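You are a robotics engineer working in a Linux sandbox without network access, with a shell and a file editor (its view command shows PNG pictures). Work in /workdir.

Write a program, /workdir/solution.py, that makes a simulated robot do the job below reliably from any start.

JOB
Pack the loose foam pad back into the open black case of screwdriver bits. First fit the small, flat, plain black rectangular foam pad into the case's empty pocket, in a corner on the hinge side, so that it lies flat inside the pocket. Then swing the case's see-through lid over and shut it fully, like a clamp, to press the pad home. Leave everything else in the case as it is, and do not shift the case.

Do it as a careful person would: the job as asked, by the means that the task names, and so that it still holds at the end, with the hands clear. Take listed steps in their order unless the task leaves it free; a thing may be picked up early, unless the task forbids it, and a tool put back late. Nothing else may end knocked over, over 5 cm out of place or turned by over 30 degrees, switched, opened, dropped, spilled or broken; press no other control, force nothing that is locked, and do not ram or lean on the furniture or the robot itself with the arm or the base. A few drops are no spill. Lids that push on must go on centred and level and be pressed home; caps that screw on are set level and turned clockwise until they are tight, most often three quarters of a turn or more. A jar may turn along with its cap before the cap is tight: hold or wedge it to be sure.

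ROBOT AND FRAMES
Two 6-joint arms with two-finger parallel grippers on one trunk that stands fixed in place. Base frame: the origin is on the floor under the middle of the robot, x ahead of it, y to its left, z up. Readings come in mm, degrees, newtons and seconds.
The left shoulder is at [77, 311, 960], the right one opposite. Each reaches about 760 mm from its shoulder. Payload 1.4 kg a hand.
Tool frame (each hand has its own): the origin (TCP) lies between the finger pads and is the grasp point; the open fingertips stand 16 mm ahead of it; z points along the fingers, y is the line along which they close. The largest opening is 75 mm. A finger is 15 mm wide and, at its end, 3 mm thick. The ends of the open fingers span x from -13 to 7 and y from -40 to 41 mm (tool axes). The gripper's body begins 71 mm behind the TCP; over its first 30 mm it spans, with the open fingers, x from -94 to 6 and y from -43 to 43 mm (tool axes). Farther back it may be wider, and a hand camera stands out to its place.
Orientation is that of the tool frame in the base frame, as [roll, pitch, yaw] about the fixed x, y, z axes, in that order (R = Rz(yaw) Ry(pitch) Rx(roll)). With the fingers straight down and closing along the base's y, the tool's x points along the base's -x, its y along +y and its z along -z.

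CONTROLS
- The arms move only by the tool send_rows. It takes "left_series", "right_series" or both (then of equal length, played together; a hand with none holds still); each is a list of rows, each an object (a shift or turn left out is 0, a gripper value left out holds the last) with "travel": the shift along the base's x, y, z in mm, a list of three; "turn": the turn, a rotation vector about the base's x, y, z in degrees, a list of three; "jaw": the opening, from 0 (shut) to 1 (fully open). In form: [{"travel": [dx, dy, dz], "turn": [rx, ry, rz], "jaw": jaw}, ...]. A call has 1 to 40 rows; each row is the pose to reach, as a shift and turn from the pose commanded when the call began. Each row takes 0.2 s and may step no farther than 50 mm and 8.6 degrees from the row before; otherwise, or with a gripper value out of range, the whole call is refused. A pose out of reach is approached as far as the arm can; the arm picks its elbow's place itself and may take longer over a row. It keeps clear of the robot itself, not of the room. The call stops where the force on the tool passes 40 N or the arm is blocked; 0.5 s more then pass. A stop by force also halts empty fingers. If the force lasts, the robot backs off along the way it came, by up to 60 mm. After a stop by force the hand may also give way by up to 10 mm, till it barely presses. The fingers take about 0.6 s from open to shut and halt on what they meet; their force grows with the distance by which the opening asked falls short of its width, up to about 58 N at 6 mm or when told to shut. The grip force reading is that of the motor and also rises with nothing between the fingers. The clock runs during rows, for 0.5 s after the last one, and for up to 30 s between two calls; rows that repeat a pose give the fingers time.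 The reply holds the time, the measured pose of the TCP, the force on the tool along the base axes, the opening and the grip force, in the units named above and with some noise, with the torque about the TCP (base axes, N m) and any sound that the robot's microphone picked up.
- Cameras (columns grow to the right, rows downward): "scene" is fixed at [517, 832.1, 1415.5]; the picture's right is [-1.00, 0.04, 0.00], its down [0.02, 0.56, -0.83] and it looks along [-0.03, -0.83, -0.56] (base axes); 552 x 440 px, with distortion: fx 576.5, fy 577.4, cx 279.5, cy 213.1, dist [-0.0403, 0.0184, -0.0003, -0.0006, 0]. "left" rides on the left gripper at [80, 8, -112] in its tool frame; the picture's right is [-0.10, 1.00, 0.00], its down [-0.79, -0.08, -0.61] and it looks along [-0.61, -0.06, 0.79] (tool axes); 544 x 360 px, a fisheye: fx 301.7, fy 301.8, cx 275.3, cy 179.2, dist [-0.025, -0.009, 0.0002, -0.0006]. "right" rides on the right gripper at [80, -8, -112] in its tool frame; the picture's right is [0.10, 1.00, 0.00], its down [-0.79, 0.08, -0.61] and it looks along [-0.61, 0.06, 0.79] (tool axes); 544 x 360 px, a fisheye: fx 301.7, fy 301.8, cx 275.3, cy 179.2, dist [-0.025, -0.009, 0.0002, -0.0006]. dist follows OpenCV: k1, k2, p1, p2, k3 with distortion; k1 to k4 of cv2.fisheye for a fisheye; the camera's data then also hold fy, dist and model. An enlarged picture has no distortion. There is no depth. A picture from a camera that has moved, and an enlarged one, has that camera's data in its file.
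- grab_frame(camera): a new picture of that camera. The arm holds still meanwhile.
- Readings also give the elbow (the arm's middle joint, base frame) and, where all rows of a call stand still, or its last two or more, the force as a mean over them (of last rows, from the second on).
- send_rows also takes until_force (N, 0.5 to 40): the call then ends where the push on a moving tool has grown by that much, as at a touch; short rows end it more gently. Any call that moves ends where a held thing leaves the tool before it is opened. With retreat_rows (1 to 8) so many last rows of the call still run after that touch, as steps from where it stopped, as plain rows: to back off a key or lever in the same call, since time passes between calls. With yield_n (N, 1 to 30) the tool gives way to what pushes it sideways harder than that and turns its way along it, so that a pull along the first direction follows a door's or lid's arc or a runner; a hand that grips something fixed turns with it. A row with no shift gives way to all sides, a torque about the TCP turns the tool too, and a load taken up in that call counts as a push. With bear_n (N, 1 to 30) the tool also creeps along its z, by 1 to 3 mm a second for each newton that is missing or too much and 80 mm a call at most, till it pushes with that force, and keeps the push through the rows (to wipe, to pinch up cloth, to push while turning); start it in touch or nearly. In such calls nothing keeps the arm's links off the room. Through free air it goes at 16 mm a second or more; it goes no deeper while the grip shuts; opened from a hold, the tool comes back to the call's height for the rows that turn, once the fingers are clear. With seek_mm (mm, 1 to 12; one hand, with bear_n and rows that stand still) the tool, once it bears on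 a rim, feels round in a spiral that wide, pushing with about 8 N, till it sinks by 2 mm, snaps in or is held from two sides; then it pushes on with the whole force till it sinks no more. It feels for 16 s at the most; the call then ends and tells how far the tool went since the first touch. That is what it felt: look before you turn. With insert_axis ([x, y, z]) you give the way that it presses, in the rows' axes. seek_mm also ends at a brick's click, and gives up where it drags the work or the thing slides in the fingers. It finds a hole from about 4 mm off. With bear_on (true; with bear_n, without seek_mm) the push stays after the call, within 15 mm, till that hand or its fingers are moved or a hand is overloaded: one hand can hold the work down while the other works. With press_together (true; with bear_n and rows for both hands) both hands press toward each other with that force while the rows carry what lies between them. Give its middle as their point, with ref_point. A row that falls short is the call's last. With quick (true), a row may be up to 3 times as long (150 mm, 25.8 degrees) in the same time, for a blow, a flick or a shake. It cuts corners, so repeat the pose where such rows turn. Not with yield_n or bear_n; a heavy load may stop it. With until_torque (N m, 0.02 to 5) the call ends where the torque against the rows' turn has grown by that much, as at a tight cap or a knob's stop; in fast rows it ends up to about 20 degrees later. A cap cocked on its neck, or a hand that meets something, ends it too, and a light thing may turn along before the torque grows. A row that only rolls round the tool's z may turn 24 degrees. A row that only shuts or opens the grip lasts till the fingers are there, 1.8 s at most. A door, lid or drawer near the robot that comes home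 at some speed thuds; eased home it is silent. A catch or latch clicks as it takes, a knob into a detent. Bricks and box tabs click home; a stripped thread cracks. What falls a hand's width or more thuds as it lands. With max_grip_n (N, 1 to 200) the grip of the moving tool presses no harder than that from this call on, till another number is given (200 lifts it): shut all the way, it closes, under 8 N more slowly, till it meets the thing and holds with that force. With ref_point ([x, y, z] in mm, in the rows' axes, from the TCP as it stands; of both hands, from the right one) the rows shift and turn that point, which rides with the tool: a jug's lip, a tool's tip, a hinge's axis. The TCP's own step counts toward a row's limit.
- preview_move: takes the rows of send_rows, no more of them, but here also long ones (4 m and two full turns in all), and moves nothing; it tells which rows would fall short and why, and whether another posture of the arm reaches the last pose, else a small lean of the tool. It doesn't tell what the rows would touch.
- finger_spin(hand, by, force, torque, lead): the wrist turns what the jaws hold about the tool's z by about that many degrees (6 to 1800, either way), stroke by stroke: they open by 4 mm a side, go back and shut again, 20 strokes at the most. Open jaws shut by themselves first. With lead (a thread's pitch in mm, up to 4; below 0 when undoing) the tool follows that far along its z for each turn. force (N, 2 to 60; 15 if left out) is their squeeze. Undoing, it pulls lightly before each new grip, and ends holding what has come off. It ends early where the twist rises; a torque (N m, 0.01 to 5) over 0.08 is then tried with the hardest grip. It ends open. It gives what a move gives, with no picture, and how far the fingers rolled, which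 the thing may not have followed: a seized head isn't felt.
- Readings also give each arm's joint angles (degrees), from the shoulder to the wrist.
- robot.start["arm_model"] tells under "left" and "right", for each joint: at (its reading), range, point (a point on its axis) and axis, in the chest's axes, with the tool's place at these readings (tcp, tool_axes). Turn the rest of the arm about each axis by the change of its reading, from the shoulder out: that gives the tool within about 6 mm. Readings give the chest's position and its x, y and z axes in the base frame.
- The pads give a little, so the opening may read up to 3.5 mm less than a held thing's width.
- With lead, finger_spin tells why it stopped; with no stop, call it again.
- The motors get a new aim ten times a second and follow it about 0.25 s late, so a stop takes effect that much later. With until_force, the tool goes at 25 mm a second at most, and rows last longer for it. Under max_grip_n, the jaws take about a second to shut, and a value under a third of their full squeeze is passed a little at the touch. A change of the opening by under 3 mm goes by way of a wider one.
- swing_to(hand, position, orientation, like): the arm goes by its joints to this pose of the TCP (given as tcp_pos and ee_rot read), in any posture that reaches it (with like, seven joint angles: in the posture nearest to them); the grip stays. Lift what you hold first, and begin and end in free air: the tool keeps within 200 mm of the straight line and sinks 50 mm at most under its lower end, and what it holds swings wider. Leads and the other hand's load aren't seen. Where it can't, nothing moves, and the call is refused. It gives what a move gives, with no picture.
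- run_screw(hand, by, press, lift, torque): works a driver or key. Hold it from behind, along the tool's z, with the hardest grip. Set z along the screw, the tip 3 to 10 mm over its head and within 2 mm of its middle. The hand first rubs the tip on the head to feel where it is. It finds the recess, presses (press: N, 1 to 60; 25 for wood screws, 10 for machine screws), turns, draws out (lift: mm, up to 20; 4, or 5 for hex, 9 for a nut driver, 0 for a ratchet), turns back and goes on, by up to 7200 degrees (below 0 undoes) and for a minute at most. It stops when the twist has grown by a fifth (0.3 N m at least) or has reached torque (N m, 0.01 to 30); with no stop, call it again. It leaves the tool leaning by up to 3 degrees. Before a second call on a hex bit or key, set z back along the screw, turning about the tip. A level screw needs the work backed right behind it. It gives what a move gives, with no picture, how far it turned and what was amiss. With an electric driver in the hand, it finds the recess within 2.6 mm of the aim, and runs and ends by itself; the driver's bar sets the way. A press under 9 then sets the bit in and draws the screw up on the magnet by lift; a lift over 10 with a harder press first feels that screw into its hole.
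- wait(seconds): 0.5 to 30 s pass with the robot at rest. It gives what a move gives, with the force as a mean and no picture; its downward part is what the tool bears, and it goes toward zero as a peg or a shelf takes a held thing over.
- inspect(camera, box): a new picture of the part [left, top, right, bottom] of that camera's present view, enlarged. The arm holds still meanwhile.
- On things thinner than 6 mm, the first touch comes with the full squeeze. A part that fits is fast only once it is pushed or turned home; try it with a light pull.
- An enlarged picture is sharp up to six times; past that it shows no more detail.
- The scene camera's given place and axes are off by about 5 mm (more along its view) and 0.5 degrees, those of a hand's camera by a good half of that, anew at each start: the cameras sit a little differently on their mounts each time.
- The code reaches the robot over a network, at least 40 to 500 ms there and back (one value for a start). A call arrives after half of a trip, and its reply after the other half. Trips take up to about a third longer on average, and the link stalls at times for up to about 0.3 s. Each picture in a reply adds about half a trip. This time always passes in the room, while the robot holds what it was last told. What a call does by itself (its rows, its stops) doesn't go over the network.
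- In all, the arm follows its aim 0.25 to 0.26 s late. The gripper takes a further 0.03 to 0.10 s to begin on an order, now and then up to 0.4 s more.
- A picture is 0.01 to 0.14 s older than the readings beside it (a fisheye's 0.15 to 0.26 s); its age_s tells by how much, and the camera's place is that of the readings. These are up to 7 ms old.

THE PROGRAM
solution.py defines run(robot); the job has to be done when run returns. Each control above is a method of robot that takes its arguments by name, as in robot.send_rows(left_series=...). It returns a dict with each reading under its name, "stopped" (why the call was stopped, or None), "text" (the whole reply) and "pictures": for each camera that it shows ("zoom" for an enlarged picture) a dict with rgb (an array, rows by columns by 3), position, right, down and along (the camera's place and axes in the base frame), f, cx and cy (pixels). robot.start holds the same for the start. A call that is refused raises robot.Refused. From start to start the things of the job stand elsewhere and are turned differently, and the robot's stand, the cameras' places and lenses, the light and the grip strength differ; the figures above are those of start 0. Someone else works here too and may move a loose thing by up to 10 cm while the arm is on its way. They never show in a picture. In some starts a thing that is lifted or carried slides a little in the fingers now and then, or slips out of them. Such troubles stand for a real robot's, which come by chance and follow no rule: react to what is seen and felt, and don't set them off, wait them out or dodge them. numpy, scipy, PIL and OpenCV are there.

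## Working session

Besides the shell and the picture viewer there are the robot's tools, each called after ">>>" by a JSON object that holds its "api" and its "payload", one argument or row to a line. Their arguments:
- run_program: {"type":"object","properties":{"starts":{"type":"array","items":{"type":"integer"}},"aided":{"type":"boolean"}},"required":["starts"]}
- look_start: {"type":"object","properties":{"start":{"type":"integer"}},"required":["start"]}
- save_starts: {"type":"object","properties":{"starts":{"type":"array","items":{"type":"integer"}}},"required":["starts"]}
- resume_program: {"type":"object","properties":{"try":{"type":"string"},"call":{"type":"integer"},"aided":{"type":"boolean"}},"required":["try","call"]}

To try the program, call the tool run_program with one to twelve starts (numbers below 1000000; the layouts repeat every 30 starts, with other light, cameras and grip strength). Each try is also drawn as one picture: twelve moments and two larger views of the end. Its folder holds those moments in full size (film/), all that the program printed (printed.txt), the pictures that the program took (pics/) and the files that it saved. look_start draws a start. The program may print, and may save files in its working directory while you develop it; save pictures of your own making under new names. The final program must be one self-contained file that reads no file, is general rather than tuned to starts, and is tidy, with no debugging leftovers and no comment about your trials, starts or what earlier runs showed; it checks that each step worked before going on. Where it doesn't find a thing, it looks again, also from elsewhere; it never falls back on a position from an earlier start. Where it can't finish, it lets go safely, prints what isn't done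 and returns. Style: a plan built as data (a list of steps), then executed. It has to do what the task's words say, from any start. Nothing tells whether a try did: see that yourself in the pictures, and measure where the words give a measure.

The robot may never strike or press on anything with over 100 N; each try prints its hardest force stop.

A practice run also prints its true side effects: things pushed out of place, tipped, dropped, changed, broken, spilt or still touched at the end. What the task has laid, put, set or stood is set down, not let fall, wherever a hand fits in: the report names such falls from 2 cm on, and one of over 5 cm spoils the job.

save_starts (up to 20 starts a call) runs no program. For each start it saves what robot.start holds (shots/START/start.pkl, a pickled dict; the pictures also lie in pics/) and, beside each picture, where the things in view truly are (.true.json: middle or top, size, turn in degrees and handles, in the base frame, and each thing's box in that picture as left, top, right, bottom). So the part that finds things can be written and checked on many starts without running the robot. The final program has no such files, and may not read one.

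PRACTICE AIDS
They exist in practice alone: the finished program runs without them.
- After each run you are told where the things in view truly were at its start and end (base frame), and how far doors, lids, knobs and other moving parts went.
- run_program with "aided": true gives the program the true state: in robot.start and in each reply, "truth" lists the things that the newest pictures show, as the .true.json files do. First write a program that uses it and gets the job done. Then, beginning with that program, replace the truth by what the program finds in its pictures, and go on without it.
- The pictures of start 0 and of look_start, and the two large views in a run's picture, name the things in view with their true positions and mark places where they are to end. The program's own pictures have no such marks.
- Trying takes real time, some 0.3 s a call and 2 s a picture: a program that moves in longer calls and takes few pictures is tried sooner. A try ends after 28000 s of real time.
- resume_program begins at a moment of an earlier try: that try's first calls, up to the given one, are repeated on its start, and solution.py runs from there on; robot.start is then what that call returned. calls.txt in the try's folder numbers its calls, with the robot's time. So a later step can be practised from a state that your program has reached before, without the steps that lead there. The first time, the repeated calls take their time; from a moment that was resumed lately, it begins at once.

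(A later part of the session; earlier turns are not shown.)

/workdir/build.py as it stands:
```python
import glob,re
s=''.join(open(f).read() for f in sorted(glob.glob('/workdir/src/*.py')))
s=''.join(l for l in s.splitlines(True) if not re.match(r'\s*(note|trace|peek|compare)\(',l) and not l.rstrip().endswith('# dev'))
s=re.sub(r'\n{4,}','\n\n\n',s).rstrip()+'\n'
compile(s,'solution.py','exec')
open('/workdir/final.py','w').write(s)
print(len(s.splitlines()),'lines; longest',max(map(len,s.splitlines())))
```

```bash
cd /workdir && cat src/g_arm.py src/h_look.py src/i_route.py
```

```text
# ---------------------------------------------------------------- arms

def pointing(heading, lean):
    """Fingers down, tipped toward the heading by the lean, and closing across the heading."""
    return turn(z=heading) @ turn(y=-lean) @ np.diag([-1.0, 1.0, -1.0])


class Chain:
    """The kinematics of one arm."""

    def __init__(self, start, side):
        model = start["arm_model"][side]
        self.used = np.linalg.norm(model["axis"], axis=1) > 0
        self.home, self.limits, self.points, axes = (
            np.array(model[key], float)[self.used] for key in ("at", "range", "point", "axis"))
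        self.axes = unit(axes)
        self.points += start["chest position"]
        self.tool = Pose(np.add(model["tcp"], start["chest position"]),
                         Rotation.from_matrix(np.transpose(model["tool_axes"])).as_matrix())

    def links(self, joints):
        """The tool's pose, and each joint's point and axis."""
        link, points, axes = Pose(), [], []
        for point, axis, angle in zip(self.points, self.axes, joints - self.home):
            points.append(link(point))
            axes.append(link.rot @ axis)
            rot = turn_by(axis * angle)
            link = link @ Pose(point - rot @ point, rot)
        return link @ self.tool, np.array(points), np.array(axes)

    def solve(self, target, joints=None, margin=0.5):
        """Joint angles for the pose that keep this far from their limits, or None."""
        joints = self.home if joints is None else joints
        low, high = self.limits.T + [[margin], [-margin]]
        weights = np.array([1, 1, 1, 3, 3, 3])
        misses = [np.inf] * 4
        while len(misses) < 60:
            tool, points, axes = self.links(joints)
            error = tool.offset_to(target) * weights
            misses.append(np.linalg.norm(error))
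            if misses[-1] < 0.02:
                return joints
            if misses[-1] > 0.9 * misses[-5]:
                break
            jac = np.hstack([np.radians(np.cross(axes, tool.pos - points)), axes]) * weights
            step = np.linalg.solve(jac @ jac.T + 0.005 * np.eye(len(joints)), jac @ error)
            joints = np.clip(joints + step * min(1, 20 / np.abs(step).max()), low, high)
        return None


class Arm:
    """One arm with its hand camera.

    Poses are those of the real tool: the readings, turned by the tilt error that the camera
    last showed. Each joint is led by the angle that its friction holds it back.
    """

    def __init__(self, robot, side):
        self.robot, self.side = robot, side
        self.chain = Chain(robot.start, side)
        self.reply = robot.start
        self.skew = np.eye(3)
        self.stated_mount = self.pose.inverse() @ View(robot.start["pictures"][side]).camera
        self.mount, self.mount_share = self.stated_mount, 0.0
        self.drag = JOINT_DRAG
        self.bias = np.zeros(len(self.drag))
        self.command, self.command_known = self.stated_pose, True
        self.clicked = False
        self.outward = 1 if side == "left" else -1
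        self.rest = Pose(np.multiply(REST_PLACE, [1, self.outward, 1]), pointing(0, 0))

    def read(self, name):
        return np.array(self.reply[f"{self.side}_{name}"], float)

    @property
    def stated_pose(self):
        return Pose(self.read("tcp_pos"), turn(*self.read("ee_rot")))

    @property
    def pose(self):
        return Pose(self.stated_pose.pos, self.skew @ self.stated_pose.rot)

    @property
    def joints(self):
        stated = self.read("joint angles")[self.chain.used]
        solved = self.chain.solve(self.stated_pose, stated, -5)
        return stated if solved is None else solved

    @property
    def gap(self):
        return float(self.read("finger_gap"))

    def solve(self, pose, joints=None, margin=0.5):
        return self.chain.solve(Pose(pose.pos, self.skew.T @ pose.rot), joints, margin)

    def reaches(self, poses, bend=44.0, margin=JOINT_MARGIN):
        """Whether the poses can be taken one after another, with the elbow bent this much.

        Near its full stretch the arm wobbles.
        """
        joints = None
        for pose in poses:
            joints = self.solve(pose, joints, margin)
            if joints is None or joints[ELBOW] < bend:
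                return False
        return True

    def send(self, rows, **options):
        self.reply = self.robot.send_rows(**{f"{self.side}_series": rows}, **options)
        self.clicked |= "click" in self.reply["text"]

    def drive(self, path, gaps=None, **options):
        """Takes the joints along the path; tells whether that went without a stop."""
        anchor = self.joints
        sense, aims = np.zeros(len(anchor)), []
        for joints in path:
            turned = np.abs(joints - anchor) > 0.05
            sense = np.where(turned, np.sign(joints - anchor), sense)
            anchor = np.where(turned, joints, anchor)
            aims.append(joints + self.bias + sense * self.drag)
        for first in range(0, len(aims), MAX_ROWS):
            rows = []
            for k, aim in enumerate(aims[first:first + MAX_ROWS], first):
                offset = self.command.offset_to(self.chain.links(aim)[0])
                rows.append({"travel": offset[:3].tolist(), "turn": offset[3:].tolist()})
                if gaps is not None:
                    rows[-1]["jaw"] = float(gaps[k] / MAX_GAP)
            self.send(rows, **options)
            if self.reply["stopped"] or "out of reach" in self.reply["text"]:
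                self.command, self.command_known = self.stated_pose, False
                return False
            self.command = self.command.moved(offset)
        if not self.command_known and np.count_nonzero(sense) > 3:
            trace("resync", self.command.offset_to(self.chain.links(self.joints + self.bias + sense * self.drag)[0]))
            self.command = self.chain.links(self.joints + self.bias + sense * self.drag)[0]
            self.command_known = True
        short = np.clip(path[-1] - self.joints, -0.3, 0.3)
        self.bias = np.clip(self.bias + 0.25 * short * np.abs(sense), -0.8, 0.8)
        self.drag = np.clip(self.drag + 0.15 * short * sense, 0.5 * JOINT_DRAG, 1.5 * JOINT_DRAG)
        return True

    def follow(self, poses, gaps=None, **options):
        path = [self.joints]
        for pose in poses:
            path.append(self.solve(pose, path[-1]))
            if path[-1] is None:
                raise Unfinished(f"the {self.side} arm cannot reach {np.round(pose.pos)}")
        return self.drive(path[1:], gaps, **options)

    def move(self, *targets, stride=25.0, **options):
        """Goes straight from target to target, by about the stride in each row."""
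        poses = [self.pose]
        for target in targets:
            poses += poses[-1].way_to(target, stride)
        return self.follow(poses[1:] + poses[-1:], **options)

    def settle(self, target, miss, tries=8):
        """Goes to the target, again and again till miss(pose) is under 1; tells whether it is."""
        for _ in range(tries):
            if miss(self.pose) < 1 or not self.move(target, stride=6):
                break
            trace("settle", self.pose.offset_to(target))
        return miss(self.pose) < 1

    def sinking(self):
        """The tool's shift for each mm that it sinks when only the shoulder turns, and that turn."""
        tool, points, axes = self.chain.links(self.joints)
        rate = np.radians(np.cross(axes[1], tool.pos - points[1]))
        return rate / -rate[2], np.eye(len(axes))[1] / -rate[2]

    def sink(self, depth):
        """Lowers the tool by the shoulder alone, so that no other joint can stick or jump."""
        joints, step = self.joints, self.sinking()[1]
        depths = np.linspace(0, depth, int(abs(depth) / 1.5) + 2)[1:]
        return self.drive([joints + step * d for d in [*depths, depth]])

    def press(self, force):
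        """Bears straight down on what the fingertips touch, and lifts off."""
        self.send([{}] * 12, bear_n=force, insert_axis=[0, 0, -1])
        self.send([{"travel": [0, 0, 10 * k]} for k in range(1, 10)])
        self.command, self.command_known = self.stated_pose, False

    def set_gap(self, gap):
        """Works the fingers, with the joints' lead taken off so that the arm stays put."""
        j0 = self.joints  # dev
        self.drive([self.joints])
        trace("lead off", self.joints - j0, "bias", self.bias, "drag", self.drag)
        self.send([{"jaw": float(gap / MAX_GAP)}], max_grip_n=GRIP_FORCE)

    def level(self, thing, heading=None):
        """Corrects the turn error by a thing known to lie level; gives its corrected pose."""
        change = turn(z=thing.heading if heading is None else heading) @ thing.rot.T
        pivot = self.pose.pos
        self.skew = change @ self.skew
        return Pose(pivot + change @ (thing.pos - pivot), change @ thing.rot)


# ---------------------------------------------------------------- looking

class Sight:
    """A new picture of one camera, from which parts can be enlarged."""

    tilt = 0.7

    def __init__(self, robot, name):
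        self.robot, self.name = robot, name
        self.correction, self.covers = Pose(), []
        self.picture = robot.grab_frame(camera=name)["pictures"][name]

    def view(self, picture):
        view = View(picture)
        view.camera = self.correction @ view.camera
        for corners in self.covers:
            view.hide(corners, 1.5)
        return view

    @property
    def wide(self):
        return self.view(self.picture)

    def enlarge(self, points, margin):
        """An enlarged view of the points and of the margin (mm) around them."""
        wide = self.wide
        size = np.array(wide.gray.shape[::-1])
        pixels = np.clip(wide.pixels(points), 0, size)
        depth = np.linalg.norm(points - wide.camera.pos, axis=1).min()
        half = np.clip(np.ptp(pixels, axis=0).max() / 2 + margin * wide.focal / depth, 30, size[1] / 2)
        middle = np.clip((pixels.min(0) + pixels.max(0)) / 2, half, size - half)
        box = [int(v) for v in np.r_[middle - half, middle + half]]
        return self.view(self.robot.inspect(camera=self.name, box=box)["pictures"]["zoom"])


class HandSight(Sight):
    """A hand camera's picture, with the arm's corrections and the fingers masked out."""

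    tilt = 4.0

    def __init__(self, arm):
        super().__init__(arm.robot, arm.side)
        stated = View(self.picture).camera
        tool = stated @ arm.stated_mount.inverse()
        self.tool = Pose(tool.pos, arm.skew @ tool.rot)
        self.correction = self.tool @ arm.mount @ stated.inverse()
        self.covers = [self.tool(finger_corners(arm.gap, side, part))
                       for side in (-1, 1) for part in (0, 1)] + [self.tool(PALM)]


def measure_mount(arm):
    """Finds where the camera really sits from where it shows the fingertips."""
    sight = HandSight(arm)
    sight.covers = []
    tips = np.vstack([finger_corners(arm.gap, side, 0) for side in (-1, 1)])
    view = sight.enlarge(sight.tool(tips), 5)
    fingers, share = fit_pose([view], lambda eye: finger_outline(arm.gap, eye), sight.tool,
                              [3, 3, 3, 0.3, 0.3, 0.3], [5, 3, 2, 1, 0.6, 0.5])
    note("fingers", [view], lambda eye: finger_outline(arm.gap, eye), fingers, share)
    if share > arm.mount_share:
        arm.mount, arm.mount_share = fingers.inverse() @ sight.tool @ arm.mount, share


def around(pose, reach):
    return tuple((middle - reach, middle + reach) for middle in pose.pos[:2])


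def best_case_fit(view, guesses, tilt, stages):
    """Fits the case from each guess, stage by stage; gives the best pose and its share."""
    fits = []
    for pose in guesses:
        for outline, reaches in stages:
            pose, share = fit_pose([view], outline, pose, [12, 12, 10, tilt, tilt, 5], reaches, CASE_MIDDLE)
        fits.append((pose, share))
    return max(fits, key=lambda fit: fit[1])


def shows_label(view, case):
    """Whether the magnetiser's light label stands out of the dark case where it belongs."""
    label = case(grid(np.linspace(*LABEL_X, 6)[1:-1], np.linspace(*LABEL_Y, 6)[1:-1], [LABEL_Z]))
    dark = np.percentile(view.sample(case(grid(np.linspace(*CASE_X), np.linspace(-15, 15), [RIM_Z]))), 20)
    trace("label", view.sees(label).mean(), np.median(view.sample(label)) / dark)
    return view.sees(label).mean() > 0.5 and np.median(view.sample(label)) > 2 * dark


def match_case(sight, guess, reach):
    """The case, within this reach of the guess, or None."""
    steps = np.arange(-(reach // 13), reach // 13 + 1) * 13
    pose, _ = best_case_fit(sight.wide, [guess.shifted(s) for s in grid(steps, steps, [0])], sight.tilt,
                            [(case_outline, [14, 10, 7, 5, 3]), (case_details, [4, 3, 2, 1.5, 1])])
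    view = sight.enlarge(pose(case_corners()), 12)
    view.hide(pose(lid_corners(LID_OPEN)), 1)
    nudges = np.diag([6, 8, 8, 1.3 * sight.tilt, sight.tilt, 3])
    for _ in range(2):
        pose, share = best_case_fit(view, [pose.moved(n) for n in (np.zeros(6), *nudges, *-nudges)],
                                    sight.tilt, [(case_details, [5, 4, 3, 2, 1.5, 1])])
    note("spot case", [view], case_details, pose, share)
    return pose if share > 0.6 else None


def spot_case(sight, area):
    """The open case, somewhere in this area, or None."""
    covers = [lid_corners(LID_OPEN), grid([20, 60], [-160, 40], [0, RIM_Z])]
    for place in dark_places(sight.wide, case_corners(), covers, np.arange(-30, 31, 6), area, 3)[:4]:
        case = match_case(sight, place, 13)
        if case is not None and shows_label(sight.wide, case):
            return case
    return None


def spot_pad(sight, area):
    """The pad lying on the table in this area, or None."""
    lying = Pose([0, 0, PAD_HALF[2]])
    for pose in dark_places(sight.wide, lying(pad_corners()), [], np.arange(0, 180, 12), area, 1.5)[:3]:
        pose = pose @ lying
        view = sight.enlarge(pose(pad_corners()), 10)
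        pose, share = fit_pose([view], pad_outline, pose, [12, 12, 10, sight.tilt, sight.tilt, 15],
                               [7, 5, 4, 3, 2, 1.5, 1, 0.6])
        note("spot pad", [view], pad_outline, pose, share)
        if share > 0.7 and view.sees(pose(pad_corners())).mean() > 0.7:
            return pose
    return None


def shows_leaning_pad(view, case):
    """Whether something dark covers the table just outside the pocket's wall."""
    near, beyond = (view.sample(case(grid(np.linspace(-25, 15), CASE_Y[1] + np.linspace(*span), [0])))
                    for span in ((8, 18), (35, 80)))
    trace("leaning", np.median(near) / np.percentile(beyond, 75))
    return np.median(near) < 0.27 * np.percentile(beyond, 75)


def on_table(pose, height):
    return Pose([*pose.pos[:2], TABLE_Z + height], turn(z=pose.heading))


# ---------------------------------------------------------------- routes

def hand_points(gap):
    """Points spread over the fingers, the palm, the wrist and the hand camera."""
    points = [grid(np.linspace(-94, 8, 6), np.linspace(-45, 45, 5), [-71, -100]),
              grid([-80, -44, -8], [-36, 0, 36], [-130, -165, -200]),
              grid([20, 40, 62, 98], [-24, 0, 24], [-96, -130])]
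    for side in (-1, 1):
        for part in (0, 1):
            corners = finger_corners(gap, side, part)
            points.append((corners[:, None] + corners[None]).reshape(-1, 3) / 2)
    return np.vstack(points)


def clearance(tool, body, case):
    """How far the tool's body keeps from the case, its lid (open or shut) and the prop behind it."""
    points = (case.inverse() @ tool)(body)
    boxes = [(points, (CASE_X[0], CASE_Y[0] - 20, 0), (CASE_X[1], CASE_Y[1], SHUT_Z)),
             (points, *LID_PROP),
             (lid_pose(LID_OPEN).inverse()(points), (-LID_LENGTH - 3, -80, -8), (0, 80, LID_DEPTH))]
    return min(np.linalg.norm(p - np.clip(p, low, high), axis=1).min() for p, low, high in boxes)


def grip_pose(pad, lean, back=0.0, up=0.0):
    """The tool's pose for holding the pad by its upper half, or back and up from there."""
    return fingertips_at(pad, [GRIP_X - back, 0, TIP_HEIGHT - PAD_HALF[2] + up], lean)


def fingertips_at(frame, place, lean):
    """The tool's pose that has the fingertips' lowest corners at this place of the frame."""
    rot = pointing(0, lean)
    return frame @ Pose(place - rot @ TIP_CORNER, rot)


def pad_at(case, x, y, z):
    """The pad, lined up with the case, with the middle of its underside at this place."""
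    return case @ Pose([x, y, z + PAD_HALF[2]])


def can_pick(arm, pad, lean, case):
    poses = [grip_pose(pad, lean, *offset) for offset in (PAD_VIEW, (0, 30), (0, 0))]
    hand = hand_points(APPROACH_GAP)
    return all(clearance(pose, hand, case) > 10 for pose in poses) and arm.reaches(poses)


def can_insert(arm, lean, case, bend):
    places = (BESIDE_CASE, (0, 0, RIM_Z))
    return arm.reaches([grip_pose(pad_at(case, *place), lean) for place in places], bend)


def pocket_hands(arms, case):
    """The arms and leans that reach the pocket, those with the steadiest elbow first."""
    choices = [(arm, lean) for lean in INSERT_LEANS for arm in arms]
    for bend in INSERT_BENDS:
        able = [choice for choice in choices if can_insert(*choice, case, bend)]
        choices = [choice for choice in choices if choice not in able]
        yield from able


def relay_hands(arms, case):
    """The arms and leans that can lay the pad down beside the case."""
    return ((arm, lean) for lean in RELAY_LEANS for arm in arms
            if can_pick(arm, pad_at(case, *RELAY_PLACE), lean, case))


def choose_grip(arms, pad, case, least_lean):
    """Arm, lean and pad pose for picking, and whether that arm can go on to the pocket."""
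    for direct, hands in ((True, pocket_hands), (False, relay_hands)):
        for arm, lean in hands(arms, case):
            for turned in (pad, pad @ Pose(rot=turn(z=180))):
                if (lean >= least_lean or not direct) and can_pick(arm, turned, lean, case):
                    return arm, lean, turned, direct
    raise Unfinished("neither hand can grip the pad where it lies")


def choose_raking_hand(arms, case):
    """The arm and lean that reach both the pocket and the table beside it."""
    for arm, lean in pocket_hands(arms, case):
        if arm.reaches([fingertips_at(case, [0, RAKE_END, 0], lean)]):
            return arm, lean
    raise Unfinished("neither hand can reach the pocket")


def lid_grasp(case, angle, lean, gap=MAX_GAP, overlap=LID_OVERLAP, behind=0.0):
    """The tool astride the lid's free edge, the far finger against its outer corner."""
    corner = lid_pose(angle)([-LID_LENGTH, LID_GRASP_Y - HINGE[1], LID_DEPTH])
    rot = turn(y=-lean) @ pointing(90, 22)
    touch = [0, np.sign(rot[0, 1]) * (gap / 2 - behind), TIP_CORNER[2] - overlap]
    return case @ Pose(corner - rot @ touch, rot)


def lid_entry(case, lean):
    """Poses over the open lid's edge, and then astride it without touching."""
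    return [lid_grasp(case, LID_OPEN, lean, overlap=overlap, behind=LID_ROOM)
            for overlap in (-25, LID_OVERLAP - 3)]


def lid_sweep(case, lean):
    """Poses and openings that draw the lid over, then let it down on the near finger."""
    angles = np.arange(LID_OPEN, LID_LEFT_AT - 1, -2.0)
    gaps = np.interp(angles, [72, 96], [LID_CRADLE_GAP, MAX_GAP])
    return [lid_grasp(case, angle, np.clip(90 - angle, lean, 50), gap)
            for angle, gap in zip(angles, gaps)], gaps


def choose_lid_hand(arms, case):
    """The arm and the least lean with which the lid can be swung."""
    for bend in LID_BENDS:
        for arm in arms:
            for lean in LID_LEANS:
                if arm.reaches(lid_entry(case, lean) + lid_sweep(case, lean)[0], bend):
                    return arm, lean
    raise Unfinished("neither hand can reach the lid")


def travel(arm, target, room, stride=35.0):
    """Takes the lowest way to the target that is in reach and has room(pose) enough."""
    start, shoulder = arm.pose, arm.chain.points[1]
    least = min(20, room(start), room(target)) - 3
    bend = min(ELBOW_LEAST, arm.joints[ELBOW]) - 8
    for lift, pull in grid([0, 20, 40, 80, 130], [0, 40, 90]):
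        stops = [pose.shifted(UP * np.clip(TABLE_Z + 200 - pose.pos[2], 0, lift)
                              + pull * unit((shoulder - pose.pos) * [1, 1, 0]))
                 for pose in (start, target) if lift or pull]
        poses = [start]
        for stop in stops + [target]:
            poses += poses[-1].way_to(stop, stride)
        if all(room(pose) > least for pose in poses) and arm.reaches(poses[1:], bend, 1.0):
            trace("travel", arm.side, lift, pull, len(poses))
            if not arm.follow(poses[1:] + [target]):
                raise Unfinished(f"the {arm.side} arm was stopped ({arm.reply['stopped']})")
            return
    raise Unfinished(f"the {arm.side} arm finds no clear way to {np.round(target.pos)}")
```

```bash
cd /workdir && cat src/b_geom.py src/c_view.py src/d_models.py src/e_find.py; cat devsol.py dropsol.py summ.py show.py ed.py
```

```text
# ---------------------------------------------------------------- geometry

def turn(x=0.0, y=0.0, z=0.0):
    """Rotation by these angles about the fixed x, y and z axes, in that order."""
    return Rotation.from_euler("xyz", [x, y, z], degrees=True).as_matrix()


def turn_vector(rot):
    return np.degrees(cv2.Rodrigues(rot)[0][:, 0])


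def turn_by(vector):
    return cv2.Rodrigues(np.radians(vector))[0]


def unit(v):
    return v / np.linalg.norm(v, axis=-1, keepdims=True)


def grid(*axes):
    """All combinations of the given values, one to a row."""
    return np.stack(np.meshgrid(*axes, indexing="ij"), -1).reshape(-1, len(axes)).astype(float)


class Pose:
    """A rigid placement: calling it maps points, @ chains placements."""

    def __init__(self, pos=(0.0, 0.0, 0.0), rot=np.eye(3)):
        self.pos, self.rot = np.array(pos, float), np.array(rot, float)

    def __call__(self, points):
        return np.asarray(points, float) @ self.rot.T + self.pos

    def __matmul__(self, other):
        return Pose(self(other.pos), self.rot @ other.rot)

    def inverse(self):
        return Pose(-self.rot.T @ self.pos, self.rot.T)

    def shifted(self, shift):
        return Pose(self.pos + shift, self.rot)

    def offset_to(self, other):
        """Shift and rotation vector that lead to the other pose."""
        return np.r_[other.pos - self.pos, turn_vector(other.rot @ self.rot.T)]

    def moved(self, offset):
        return Pose(self.pos + offset[:3], turn_by(offset[3:]) @ self.rot)

    def way_to(self, other, stride, swing=6.0):
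        """Evenly spaced poses on the straight way to the other pose, that one included."""
        offset = self.offset_to(other)
        count = int(max(np.linalg.norm(offset[:3]) / stride, np.linalg.norm(offset[3:]) / swing)) + 1
        return [self.moved(offset * (k + 1) / count) for k in range(count)]

    @property
    def heading(self):
        return float(np.degrees(np.arctan2(self.rot[1, 0], self.rot[0, 0])))

    @property
    def slant(self):
        return float(np.degrees(np.arccos(np.clip(self.rot[2, 2], -1, 1))))


# ---------------------------------------------------------------- pictures

class View:
    """A picture with its camera, and a mask of what is known to hide the scene."""

    def __init__(self, picture):
        self.data = picture
        self.rgb = np.asarray(picture["rgb"], np.float32)
        self.gray = cv2.GaussianBlur(self.rgb.mean(2), (0, 0), 0.6)
        self.camera = Pose(picture["position"],
                           np.column_stack([picture[k] for k in ("right", "down", "along")]))
        self.focal = picture["f"]
        self.clear = np.zeros(self.gray.shape, np.uint8)
        self.clear[2:-2, 2:-2] = 1

    def pixels(self, points):
        x, y, z = np.moveaxis((points - self.camera.pos) @ self.camera.rot, -1, 0)
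        k = self.data.get("dist")
        if self.data.get("model") == "fisheye":
            r = np.hypot(x, y) + 1e-9
            a = np.minimum(np.arctan2(r, z), 1.4)
            scale = a * (1 + k[0] * a**2 + k[1] * a**4 + k[2] * a**6 + k[3] * a**8) / r
        else:
            scale = 1 / np.maximum(z, 1e-3)
            if k is not None:
                r2 = np.minimum((x * x + y * y) * scale**2, 1.0)
                scale = scale * (1 + k[0] * r2 + k[1] * r2**2)
        return np.stack([self.data["cx"] + self.focal * scale * x,
                         self.data["cy"] + self.data.get("fy", self.focal) * scale * y], -1)

    def sample(self, points, image=None):
        uv = self.pixels(points)
        return map_coordinates(self.gray if image is None else image, [uv[..., 1], uv[..., 0]],
                               order=1, mode="nearest")

    def sees(self, points):
        uv = self.pixels(points)
        return map_coordinates(self.clear, [uv[..., 1], uv[..., 0]], order=0) > 0

    def hide(self, corners, margin):
        """Marks the picture of the convex body with these corners as hidden."""
        between = (corners[:, None] + corners[None]).reshape(-1, 3) / 2
        hull = cv2.convexHull(np.clip(self.pixels(between), -3000, 3000).astype(np.int32))
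        depth = np.linalg.norm(corners - self.camera.pos, axis=1).mean()
        cv2.fillConvexPoly(self.clear, hull, 0)
        cv2.polylines(self.clear, [hull], True, 0, max(1, int(2 * margin * self.focal / depth)))


def edge_rows(points, tangents, bright, contrast, sigma):
    """Edge samples: place, direction, the brighter side, least contrast, uncertainty."""
    count = len(points)
    return np.column_stack([points, np.broadcast_to(tangents, (count, 3)),
                            np.broadcast_to(bright, (count, 3)),
                            np.full(count, contrast), np.full(count, sigma)])


def line_edge(start, end, bright, contrast, sigma, spacing=1.5):
    start, end = np.array(start, float), np.array(end, float)
    count = max(2, int(np.linalg.norm(end - start) / spacing))
    steps = (np.arange(count)[:, None] + 0.5) / count
    return edge_rows(start + steps * (end - start), unit(end - start), bright, contrast, sigma)


def silhouette(corners, rounding, eye, contrast, sigma, spacing):
    """Outline of a dark convex body, the hull of its corners grown by the rounding."""
    middle = corners.mean(0)
    ahead = unit(middle - eye)
    side = unit(np.cross(ahead, [0.31, 0.52, 0.09]))
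    rays = corners - eye
    flat = rays @ np.column_stack([side, np.cross(ahead, side)]) / (rays @ ahead)[:, None]
    starts = corners[cv2.convexHull(flat.astype(np.float32), returnPoints=False)[:, 0]]
    spans = np.roll(starts, -1, 0) - starts
    lengths = np.linalg.norm(spans, axis=1)
    outward = unit(np.cross(spans, starts - eye))
    outward *= np.sign(((starts - middle) * outward).sum(1))[:, None]
    counts = np.maximum(1, np.round(lengths / spacing)).astype(int)
    which = np.repeat(np.arange(len(starts)), counts)
    steps = np.concatenate([(np.arange(n) + 0.5) / n for n in counts])[:, None]
    points = starts[which] + steps * spans[which] + rounding * outward[which]
    return edge_rows(points, unit(spans)[which], outward[which], contrast, sigma)


def find_edges(view, rows, pose, reach):
    """Searches the picture across each edge sample.

    Gives the samples' places, search directions, offsets found (NaN where there is no
    edge) and uncertainties, for the samples that are in view.
    """
    points, tangents = pose(rows[:, :3]), rows[:, 3:6] @ pose.rot.T
    rays = points - view.camera.pos
    across = unit(np.cross(tangents, rays))
    across *= np.sign((across * (rows[:, 6:9] @ pose.rot.T)).sum(1) + 1e-9)[:, None]
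    pixel = np.linalg.norm(rays, axis=1) / view.focal
    seen = view.sees(points) & view.sees(points + 3 * pixel[:, None] * across)
    points, tangents, across, pixel, rows = (a[seen] for a in (points, tangents, across, pixel, rows))
    if not len(points):
        return points, across, pixel, pixel
    step = max(0.6 * np.median(pixel), reach / 24)
    offsets = step * np.arange(-int(reach / step) - 4, int(reach / step) + 5)
    line = points[:, None] + offsets[None, :, None] * across[:, None]
    profile = sum(view.sample(line + (k * 1.5 * pixel[:, None] * tangents)[:, None])
                  for k in (-1, 0, 1)) / 3
    rise = profile[:, 4:] - profile[:, :-4]
    offsets = offsets[2:-2]
    peaks = (rise[:, 1:-1] >= rise[:, :-2]) & (rise[:, 1:-1] >= rise[:, 2:])
    near = np.exp(-0.5 * (offsets[1:-1] / (reach + step)) ** 2)
    best = np.argmax(peaks * rise[:, 1:-1] * near, axis=1) + 1
    index = np.arange(len(points))
    before, top, after = (rise[index, best + k] for k in (-1, 0, 1))
    found = offsets[best] + step * 0.5 * (before - after) / np.minimum(before - 2 * top + after, -1e-6)
    level = profile[index, best + 2] + 8
    good = peaks[index, best - 1] & (top / level > rows[:, 9])
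    return points, across, np.where(good, found, np.nan), np.hypot(rows[:, 10], 0.3 * pixel)


def edge_offset(view, rows, pose, reach):
    """How far a straight edge lies from its samples, or NaN if the view shows no such edge."""
    found = find_edges(view, rows, pose, reach)[2]
    sound = found[~np.isnan(found)]
    agreeing = np.abs(sound - np.median(sound)) < 0.6 if len(sound) else sound
    return np.median(sound) if agreeing.sum() > 0.6 * len(rows) else np.nan


def fit_pose(views, outline, start, spread, reaches, pivot=(0, 0, 0)):
    """Fits a body's edges to the views, searching less far in each round.

    The spread tells how far the pose may lie from the start, in mm and degrees along the
    base's axes. Gives the pose and the share of the edges in view that agree with it.
    """
    to_pivot = Pose(pivot)
    anchor = pose = start @ to_pivot
    prior = np.diag(1 / np.asarray(spread, float) ** 2)
    share = 0.0
    for reach in reaches:
        body = pose @ to_pivot.inverse()
        parts = [find_edges(v, outline(body.inverse()(v.camera.pos)), body, reach) for v in views]
        points, across, found, sigma = (np.concatenate(a) for a in zip(*parts))
        good = ~np.isnan(found)
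        if good.sum() < 8:
            return body, 0.0
        jac = np.hstack([across, np.radians(np.cross(points - pose.pos, across))])[good]
        found, sigma = found[good], sigma[good]
        pull, change = prior @ pose.offset_to(anchor), np.zeros(6)
        for tolerance in reach * np.array([1, 0.6, 0.4, 0.25, 0.2, 0.2]):
            scale = np.hypot(sigma, tolerance)
            weight = 1 / (4 * scale**2 * (1 + ((found - jac @ change) / scale) ** 2) ** 2)
            change = np.linalg.solve(jac.T * weight @ jac + prior, jac.T @ (weight * found) + pull)
        pose = pose.moved(change)
        share = np.sum(np.abs(found - jac @ change) < 2 * sigma + 0.15) / len(good)
    return pose @ to_pivot.inverse(), float(share)


# ---------------------------------------------------------------- shapes

def rounded_rectangle(xs, ys, radius, inset):
    """Corner arcs of a rounded rectangle, drawn in by the inset, and their outward normals."""
    angles = np.radians(np.arange(4)[:, None] * 90 + np.linspace(0, 90, 6))
    normals = np.stack([np.cos(angles), np.sin(angles)], -1)
    centres = np.array([[xs[1] - radius, ys[1] - radius], [xs[0] + radius, ys[1] - radius],
                        [xs[0] + radius, ys[0] + radius], [xs[1] - radius, ys[0] + radius]])
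    return (centres[:, None] + (radius - inset) * normals).reshape(-1, 2)


def at_height(points, z):
    return np.column_stack([points, np.full(len(points), z)])


def case_corners():
    ring = rounded_rectangle(CASE_X, CASE_Y, CASE_CORNER, BEVEL)
    return np.vstack([at_height(ring, BEVEL), at_height(ring, RIM_Z - BEVEL)])


def case_outline(eye):
    """The case against the table; on the hinge side the lid makes the edge less sure."""
    rows = silhouette(case_corners(), BEVEL, eye, 0.3, 0.15, 2.0)
    by_hinge = rows[:, 0] > CASE_X[1] - 2
    rows[by_hinge, 10] = 0.4
    return rows[~(by_hinge & (rows[:, 1] < LONG_DIVIDER_Y[1]))]


def case_details(eye):
    """The outline, the magnetiser's label and the lit tops of the dividers."""
    inner_x, inner_y = (CASE_X[0] + WALL, CASE_X[1] - WALL), CASE_Y[1] - WALL
    rows = [case_outline(eye)]
    for side, sign in ((0, 1), (1, -1)):
        x, y = CROSS_DIVIDER_X[side], LONG_DIVIDER_Y[side]
        rows.append(line_edge([x, LONG_DIVIDER_Y[1] + 2, DIVIDER_Z], [x, inner_y - 2, DIVIDER_Z],
                              [sign, 0, 0], 0.05, 0.2))
        rows.append(line_edge([inner_x[0] + 2, y, DIVIDER_Z], [inner_x[1] - 2, y, DIVIDER_Z],
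                              [0, sign, 0], 0.05, 0.3, 3.0))
        x, y = LABEL_X[side], LABEL_Y[side]
        rows.append(line_edge([x, LABEL_Y[0] + 1, LABEL_Z], [x, LABEL_Y[1] - 1, LABEL_Z],
                              [sign, 0, 0], 0.2, 0.2))
        rows.append(line_edge([LABEL_X[0] + 1, y, LABEL_Z], [LABEL_X[1] - 1, y, LABEL_Z],
                              [0, sign, 0], 0.2, 0.15, 1.0))
    return np.vstack(rows)


def case_front(eye):
    """The part of the outline that a shut lid leaves in view from the front."""
    rows = case_outline(eye)
    return rows[(rows[:, 0] < CASE_X[0] + CASE_CORNER + 2) & (rows[:, 2] < RIM_Z - 3)]


def lid_pose(angle):
    """The lid's frame in the case's: on the hinge, and like the case's when the lid is shut."""
    return Pose(HINGE, turn(y=angle))


def lid_corners(angle):
    return lid_pose(angle)(grid([-LID_LENGTH, 0], np.subtract(CASE_Y, HINGE[1]), [0, LID_DEPTH]))


def pad_corners(inset=0.0):
    return grid([-1, 1], [-1, 1], [-1, 1]) * (PAD_HALF - inset)


def pad_outline(eye):
    return silhouette(pad_corners(PAD_ROUNDING), PAD_ROUNDING, eye, 0.15, 0.1, 1.0)



PALM = grid([-94, 8], [-52, 52], [-58, -105])


def finger_corners(gap, side, part):
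    """Corners of a finger's tip (part 0) or root (part 1) in the tool's frame."""
    return np.array([[x, side * (gap / 2 + y), z]
                     for z, xs, ys in FINGER_SECTIONS[part:part + 2] for x in xs for y in ys])


def finger_outline(gap, eye):
    rows = np.vstack([silhouette(finger_corners(gap, side, 0), 0.0, eye, 0.2, 0.15, 0.6)
                      for side in (-1, 1)])
    return rows[rows[:, 2] > -5]


# ---------------------------------------------------------------- finding things

def footprint(corners, eye, cell, size):
    """Which cells of the table a convex body covers, as seen from the eye."""
    shadow = corners[:, :2] + (corners[:, :2] - eye[:2]) * corners[:, 2:] / np.maximum(
        eye[2] - corners[:, 2:], 5)
    mask = np.zeros((2 * size + 1,) * 2, np.uint8)
    return cv2.fillConvexPoly(mask, cv2.convexHull(np.int32(shadow[:, ::-1] / cell + size + 0.5)), 1)


def dark_places(view, corners, covers, headings, area, cell):
    """Poses on the table where a dark body stands out, the clearest first.

    What the covers (convex bodies that go with it) hide is left out of the comparison.
    """
    size = int(np.linalg.norm(corners, axis=1).max() / cell) + 20
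    xs, ys = (np.arange(low - size * cell, high + size * cell, cell) for low, high in area)
    table = at_height(grid(xs, ys), TABLE_Z).reshape(len(xs), len(ys), 3)
    seen = view.sees(table).astype(np.float32)
    level = cv2.morphologyEx(np.log(view.sample(table) + 10), cv2.MORPH_OPEN, np.ones((3, 3))) * seen
    eye = view.camera.pos - table.mean((0, 1))
    scores = []
    for heading in headings:
        body, *hidden = (footprint(c @ turn(z=heading).T, eye, cell, size) for c in [corners] + covers)
        free = 1 - np.max([0 * body] + hidden, axis=0)
        ring = cv2.dilate(body, np.ones((9, 9))) - cv2.dilate(body, np.ones((3, 3)))
        stats = []
        for mask in (cv2.erode(body * free, np.ones((3, 3))), ring * free):
            kernel = np.float32(mask / max(mask.sum(), 1))
            share, total, square = (cv2.filter2D(a, -1, kernel, borderType=cv2.BORDER_CONSTANT)
                                    for a in (seen, level, level * level))
            mean, square = total / np.maximum(share, 0.01), square / np.maximum(share, 0.01)
            stats.append((share, mean, np.sqrt(np.maximum(square - mean**2, 0))))
        (share_in, dark, mottle_in), (share_out, light, mottle_out) = stats
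        scores.append((light - dark - mottle_in - mottle_out) * (share_in > 0.6) * (share_out > 0.4))
    table, scores = table[size:-size, size:-size], np.array(scores)[:, size:-size, size:-size]
    best, which = scores.max(0), scores.argmax(0)
    peaks = np.argwhere((best >= cv2.dilate(best, np.ones((15, 15)))) & (best > 0.2))
    return [Pose(table[i, j], turn(z=headings[which[i, j]]))
            for i, j in sorted(peaks, key=lambda p: -best[p[0], p[1]])]


import sys;sys.path.insert(0,'/workdir')
import lib
def run(robot):
    lib.LOG=open('log.txt','w')
    try: lib.run(lib.Spy(robot))
    finally: lib.dump()
import sys;sys.path.insert(0,'/workdir')
import lib,os,json
import numpy as np
class Stop(Exception): pass
def take():
    for i,v in enumerate(json.load(open('/workdir/drops.json'))):
        try: os.close(os.open(f'/workdir/locks/{i}',os.O_CREAT|os.O_EXCL));return v
        except FileExistsError: pass
def run(robot):
    lib.LOG=open('log.txt','w');spec=take();lib.print('drop at',spec)
    orig=lib.lower_pad;done=[]
    def dropping(job):
        if done: return orig(job)
        done.append(1);arm=job.arm
        for place in ((-3,62,34),(spec[0],spec[1],34)):
            arm.move(job.carrying(*place),stride=8);lib.track_case(job)
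        arm.set_gap(40);arm.set_gap(0)
        s=lib.HandSight(arm);lib.note('dropped',[s.wide],lib.case_details,job.case,0)
        s=lib.Sight(job.robot,'scene');t=lib.truth(job.robot.last,'foam pad')
        lib.print('dropped',t and (np.array(t['centre'])-lib.POCKET(job.robot)+[0,0,3],t['yaw'],t['tilt']))
        if spec[2]: raise Stop
        raise lib.Unfinished('dropped on purpose')
    lib.PLAN[:]=[s._replace(action=dropping) if s.action is orig else s for s in lib.PLAN]
    try: lib.run(lib.Spy(robot))
    except Stop: pass
    finally: lib.dump()
import sys,glob,re
pat=sys.argv[2] if len(sys.argv)>2 else r'!!|^\w|grip |sunk|seat|lid gap|>> lid|case \[|lid (right|left)|resync'
for d in sorted(glob.glob('runs/%03d_*'%int(sys.argv[1])),key=lambda d:int(d.split('start')[1])):
    out=[]
    for l in open(d+'/log.txt'):
        if re.search(pat,l) and '==' not in l:
            l=re.sub(r'\s+',' ',l.replace('array','')).strip();l=re.sub(r'(lid gap \S+) pos.*',r'\1',l);l=re.sub(r'\] tip.*|\) tip.*','',l)
            l=re.sub(r"!! send_rows None \['heard: click'\].*",'click',l).replace('; the commanded pose is now the measured one','')
            out.append(l[:230])
    print('#',d.split('_')[1],' | '.join(out))
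import sys,glob,cv2,pickle
from mont import mont
ims=[]
size=int(sys.argv[1])
for spec in sys.argv[2:]:
    run,start,tags=spec.split(':')
    d='runs/%03d_start%s'%(int(run),start)
    N=[n[0] for n in pickle.load(open(d+'/notes.pkl','rb'))]
    for t in tags.split(','):
        if t[0].isdigit():
            x,_,y=t.partition('-');sel=range(int(x),int(y or x)+1)
        else: sel=[i for i,n in enumerate(N) if n.startswith(t)]
        for i in sel: ims+=[cv2.imread(f) for f in sorted(glob.glob(d+'/n%03d_*.jpg'%i))[-1:]]
mont(ims,min(len(ims),max(1,1640//size)),'pics/a.png',size)
def sub(p,*pairs):
    s=open(p).read()
    for a,b in pairs:
        assert s.count(a)==1,(p,a,s.count(a))
        s=s.replace(a,b)
    open(p,'w').write(s)
def func(p,name,new):
    """replace a top-level def"""
    import re
    s=open(p).read()
    m=re.search(r'^(def|class) %s\b.*?(?=^\S|\Z)'%name,s[:],re.S|re.M) if 0 else None
    i=re.search(r'^(def|class) %s\b'%name,s,re.M).start()
    j=re.search(r'\n\n\n(?=\S)|\n*\Z',s[i:]).start()+i
    open(p,'w').write(s[:i]+new.strip('\n')+s[j:])
```

```bash
cd /workdir && python build.py && cp final.py solution.py && cp -r src bak/src_031
```

```text
1298 lines; longest 108
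```

>>> {"api": "run_program", "payload": {
  "starts": [30,31,32]
}}

```text
start 30: the program ran to its end; ended at 264 s after 178 calls; force stops 0; side effects: none; picture: runs/031_start30/film.png
truly, at the start (base frame, mm): foam pad middle [560.0, 192.0, 724.0], turned -134.0 degrees; bit case pocket top [592.0, -40.0, 723.0], turned -90.0 degrees; bit case lid middle [657.0, -100.0, 778.0], turned to 123.8 degrees (shut 0.0, open 180.0); blue brush middle [420.0, 563.0, 723.0], turned -82.0 degrees; plastic spudger middle [460.0, 560.0, 722.0], turned -94.0 degrees; alcohol pad middle [540.0, 550.0, 734.0], turned -90.0 degrees; bit case middle [571.0, -110.0, 731.0], turned -90.0 degrees; small opening pick middle [540.0, -39.0, 733.0], turned -90.0 degrees; bit magnetiser middle [547.0, -40.0, 727.0], turned -90.0 degrees; microfibre cloth middle [474.0, 748.0, 721.0]; power adapter middle [675.0, -100.0, 749.0], turned 0.0 degrees
truly, at the end (base frame, mm): foam pad middle [594.0, -38.0, 727.0], turned -90.0 degrees; bit case pocket top [593.0, -39.0, 723.0], turned -90.0 degrees; bit case lid middle [569.0, -99.0, 753.0], turned to -0.0 degrees (shut 0.0, open 180.0); blue brush middle [420.0, 563.0, 723.0], turned -82.0 degrees; plastic spudger middle [460.0, 560.0, 722.0], turned -94.0 degrees; alcohol pad middle [540.0, 550.0, 734.0], turned -90.0 degrees; flat bit middle [533.0, -170.0, 737.0], turned -90.0 degrees; flat bit middle [533.0, -162.0, 737.0], turned -90.0 degrees; flat bit middle [545.0, -170.0, 737.0], turned -90.0 degrees; square bit middle [533.0, -154.0, 737.0], turned -90.0 degrees; flat bit middle [545.0, -162.0, 737.0], turned -90.0 degrees; square bit middle [533.0, -146.0, 737.0], turned -90.0 degrees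; flat bit middle [558.0, -170.0, 737.0], turned -90.0 degrees; square bit middle [545.0, -154.0, 737.0], turned -90.0 degrees; square bit middle [533.0, -138.0, 737.0], turned -90.0 degrees; flat bit middle [558.0, -162.0, 737.0], turned -90.0 degrees
truly, parts that move: bit case lid turns from 0 (shut) to 180 (open) degrees: 123.8 at the start, -0 to 123.9 on the way, -0 at the end
grip the pad: the pad is not where it should be
bring the pad to the case: the pad needs another grip

start 31: the program ran to its end; ended at 138 s after 93 calls; force stops 0; side effects: none; picture: runs/031_start31/film.png
truly, at the start (base frame, mm): foam pad middle [486.0, 39.0, 724.0], turned 153.0 degrees; bit case pocket top [542.0, -40.0, 723.0], turned -90.0 degrees; bit case lid middle [607.0, -100.0, 778.0], turned to 123.8 degrees (shut 0.0, open 180.0); small opening pick middle [490.0, -39.0, 733.0], turned -90.0 degrees; bit magnetiser middle [497.0, -40.0, 727.0], turned -90.0 degrees; bit case middle [521.0, -110.0, 731.0], turned -90.0 degrees; power adapter middle [625.0, -100.0, 749.0], turned 0.0 degrees
truly, at the end (base frame, mm): foam pad middle [542.0, -42.0, 727.0], turned 90.0 degrees; bit case pocket top [543.0, -41.0, 723.0], turned -90.0 degrees; bit case lid middle [519.0, -101.0, 753.0], turned to -0.0 degrees (shut 0.0, open 180.0); blue brush middle [370.0, 563.0, 723.0], turned -82.0 degrees; plastic spudger middle [410.0, 560.0, 722.0], turned -94.0 degrees; alcohol pad middle [490.0, 550.0, 734.0], turned -90.0 degrees; flat bit middle [483.0, -171.0, 737.0], turned -90.0 degrees; flat bit middle [483.0, -163.0, 737.0], turned -90.0 degrees; flat bit middle [495.0, -171.0, 737.0], turned -90.0 degrees; square bit middle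 [483.0, -155.0, 737.0], turned -90.0 degrees; flat bit middle [495.0, -163.0, 737.0], turned -90.0 degrees; flat bit middle [507.0, -171.0, 737.0], turned -90.0 degrees; square bit middle [483.0, -147.0, 737.0], turned -90.0 degrees; square bit middle [495.0, -155.0, 737.0], turned -90.0 degrees; flat bit middle [507.0, -163.0, 737.0], turned -90.0 degrees; flat bit middle [520.0, -171.0, 737.0], turned -90.0 degrees
truly, parts that move: bit case lid turns from 0 (shut) to 180 (open) degrees: 123.8 at the start, -0 to 123.8 on the way, -0 at the end

start 32: the program ran to its end; ended at 124 s after 90 calls; force stops 0; side effects: none; picture: runs/031_start32/film.png
truly, at the start (base frame, mm): foam pad middle [555.0, 242.0, 724.0], turned 47.0 degrees; bit case pocket top [542.0, -40.0, 723.0], turned -90.0 degrees; bit case lid middle [607.0, -100.0, 778.0], turned to 123.8 degrees (shut 0.0, open 180.0); blue brush middle [370.0, 563.0, 723.0], turned -82.0 degrees; plastic spudger middle [410.0, 560.0, 722.0], turned -94.0 degrees; alcohol pad middle [490.0, 550.0, 734.0], turned -90.0 degrees; small opening pick middle [490.0, -39.0, 733.0], turned -90.0 degrees; bit case middle [521.0, -110.0, 731.0], turned -90.0 degrees; bit magnetiser middle [497.0, -40.0, 727.0], turned -90.0 degrees; microfibre cloth middle [424.0, 748.0, 721.0]; power adapter middle [625.0, -100.0, 749.0], turned 0.0 degrees
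truly, at the end (base frame, mm): foam pad middle [541.0, -41.0, 727.0], turned 90.0 degrees; bit case pocket top [542.0, -40.0, 723.0], turned -90.0 degrees; bit case lid middle [518.0, -100.0, 753.0], turned to -0.0 degrees (shut 0.0, open 180.0); blue brush middle [370.0, 563.0, 723.0], turned -82.0 degrees; plastic spudger middle [410.0, 560.0, 722.0], turned -94.0 degrees; alcohol pad middle [490.0, 550.0, 734.0], turned -90.0 degrees; flat bit middle [483.0, -171.0, 737.0], turned -90.0 degrees; flat bit middle [483.0, -163.0, 737.0], turned -90.0 degrees; flat bit middle [495.0, -171.0, 737.0], turned -90.0 degrees; square bit middle [483.0, -155.0, 737.0], turned -90.0 degrees; flat bit middle [495.0, -163.0, 737.0], turned -90.0 degrees; flat bit middle [507.0, -171.0, 737.0], turned -90.0 degrees; square bit middle [483.0, -147.0, 737.0], turned -90.0 degrees; square bit middle [495.0, -155.0, 737.0], turned -90.0 degrees; flat bit middle [507.0, -163.0, 737.0], turned -90.0 degrees; flat bit middle [519.0, -171.0, 737.0], turned -90.0 degrees
truly, parts that move: bit case lid turns from 0 (shut) to 180 (open) degrees: 123.8 at the start, -0 to 123.8 on the way, -0 at the end
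```

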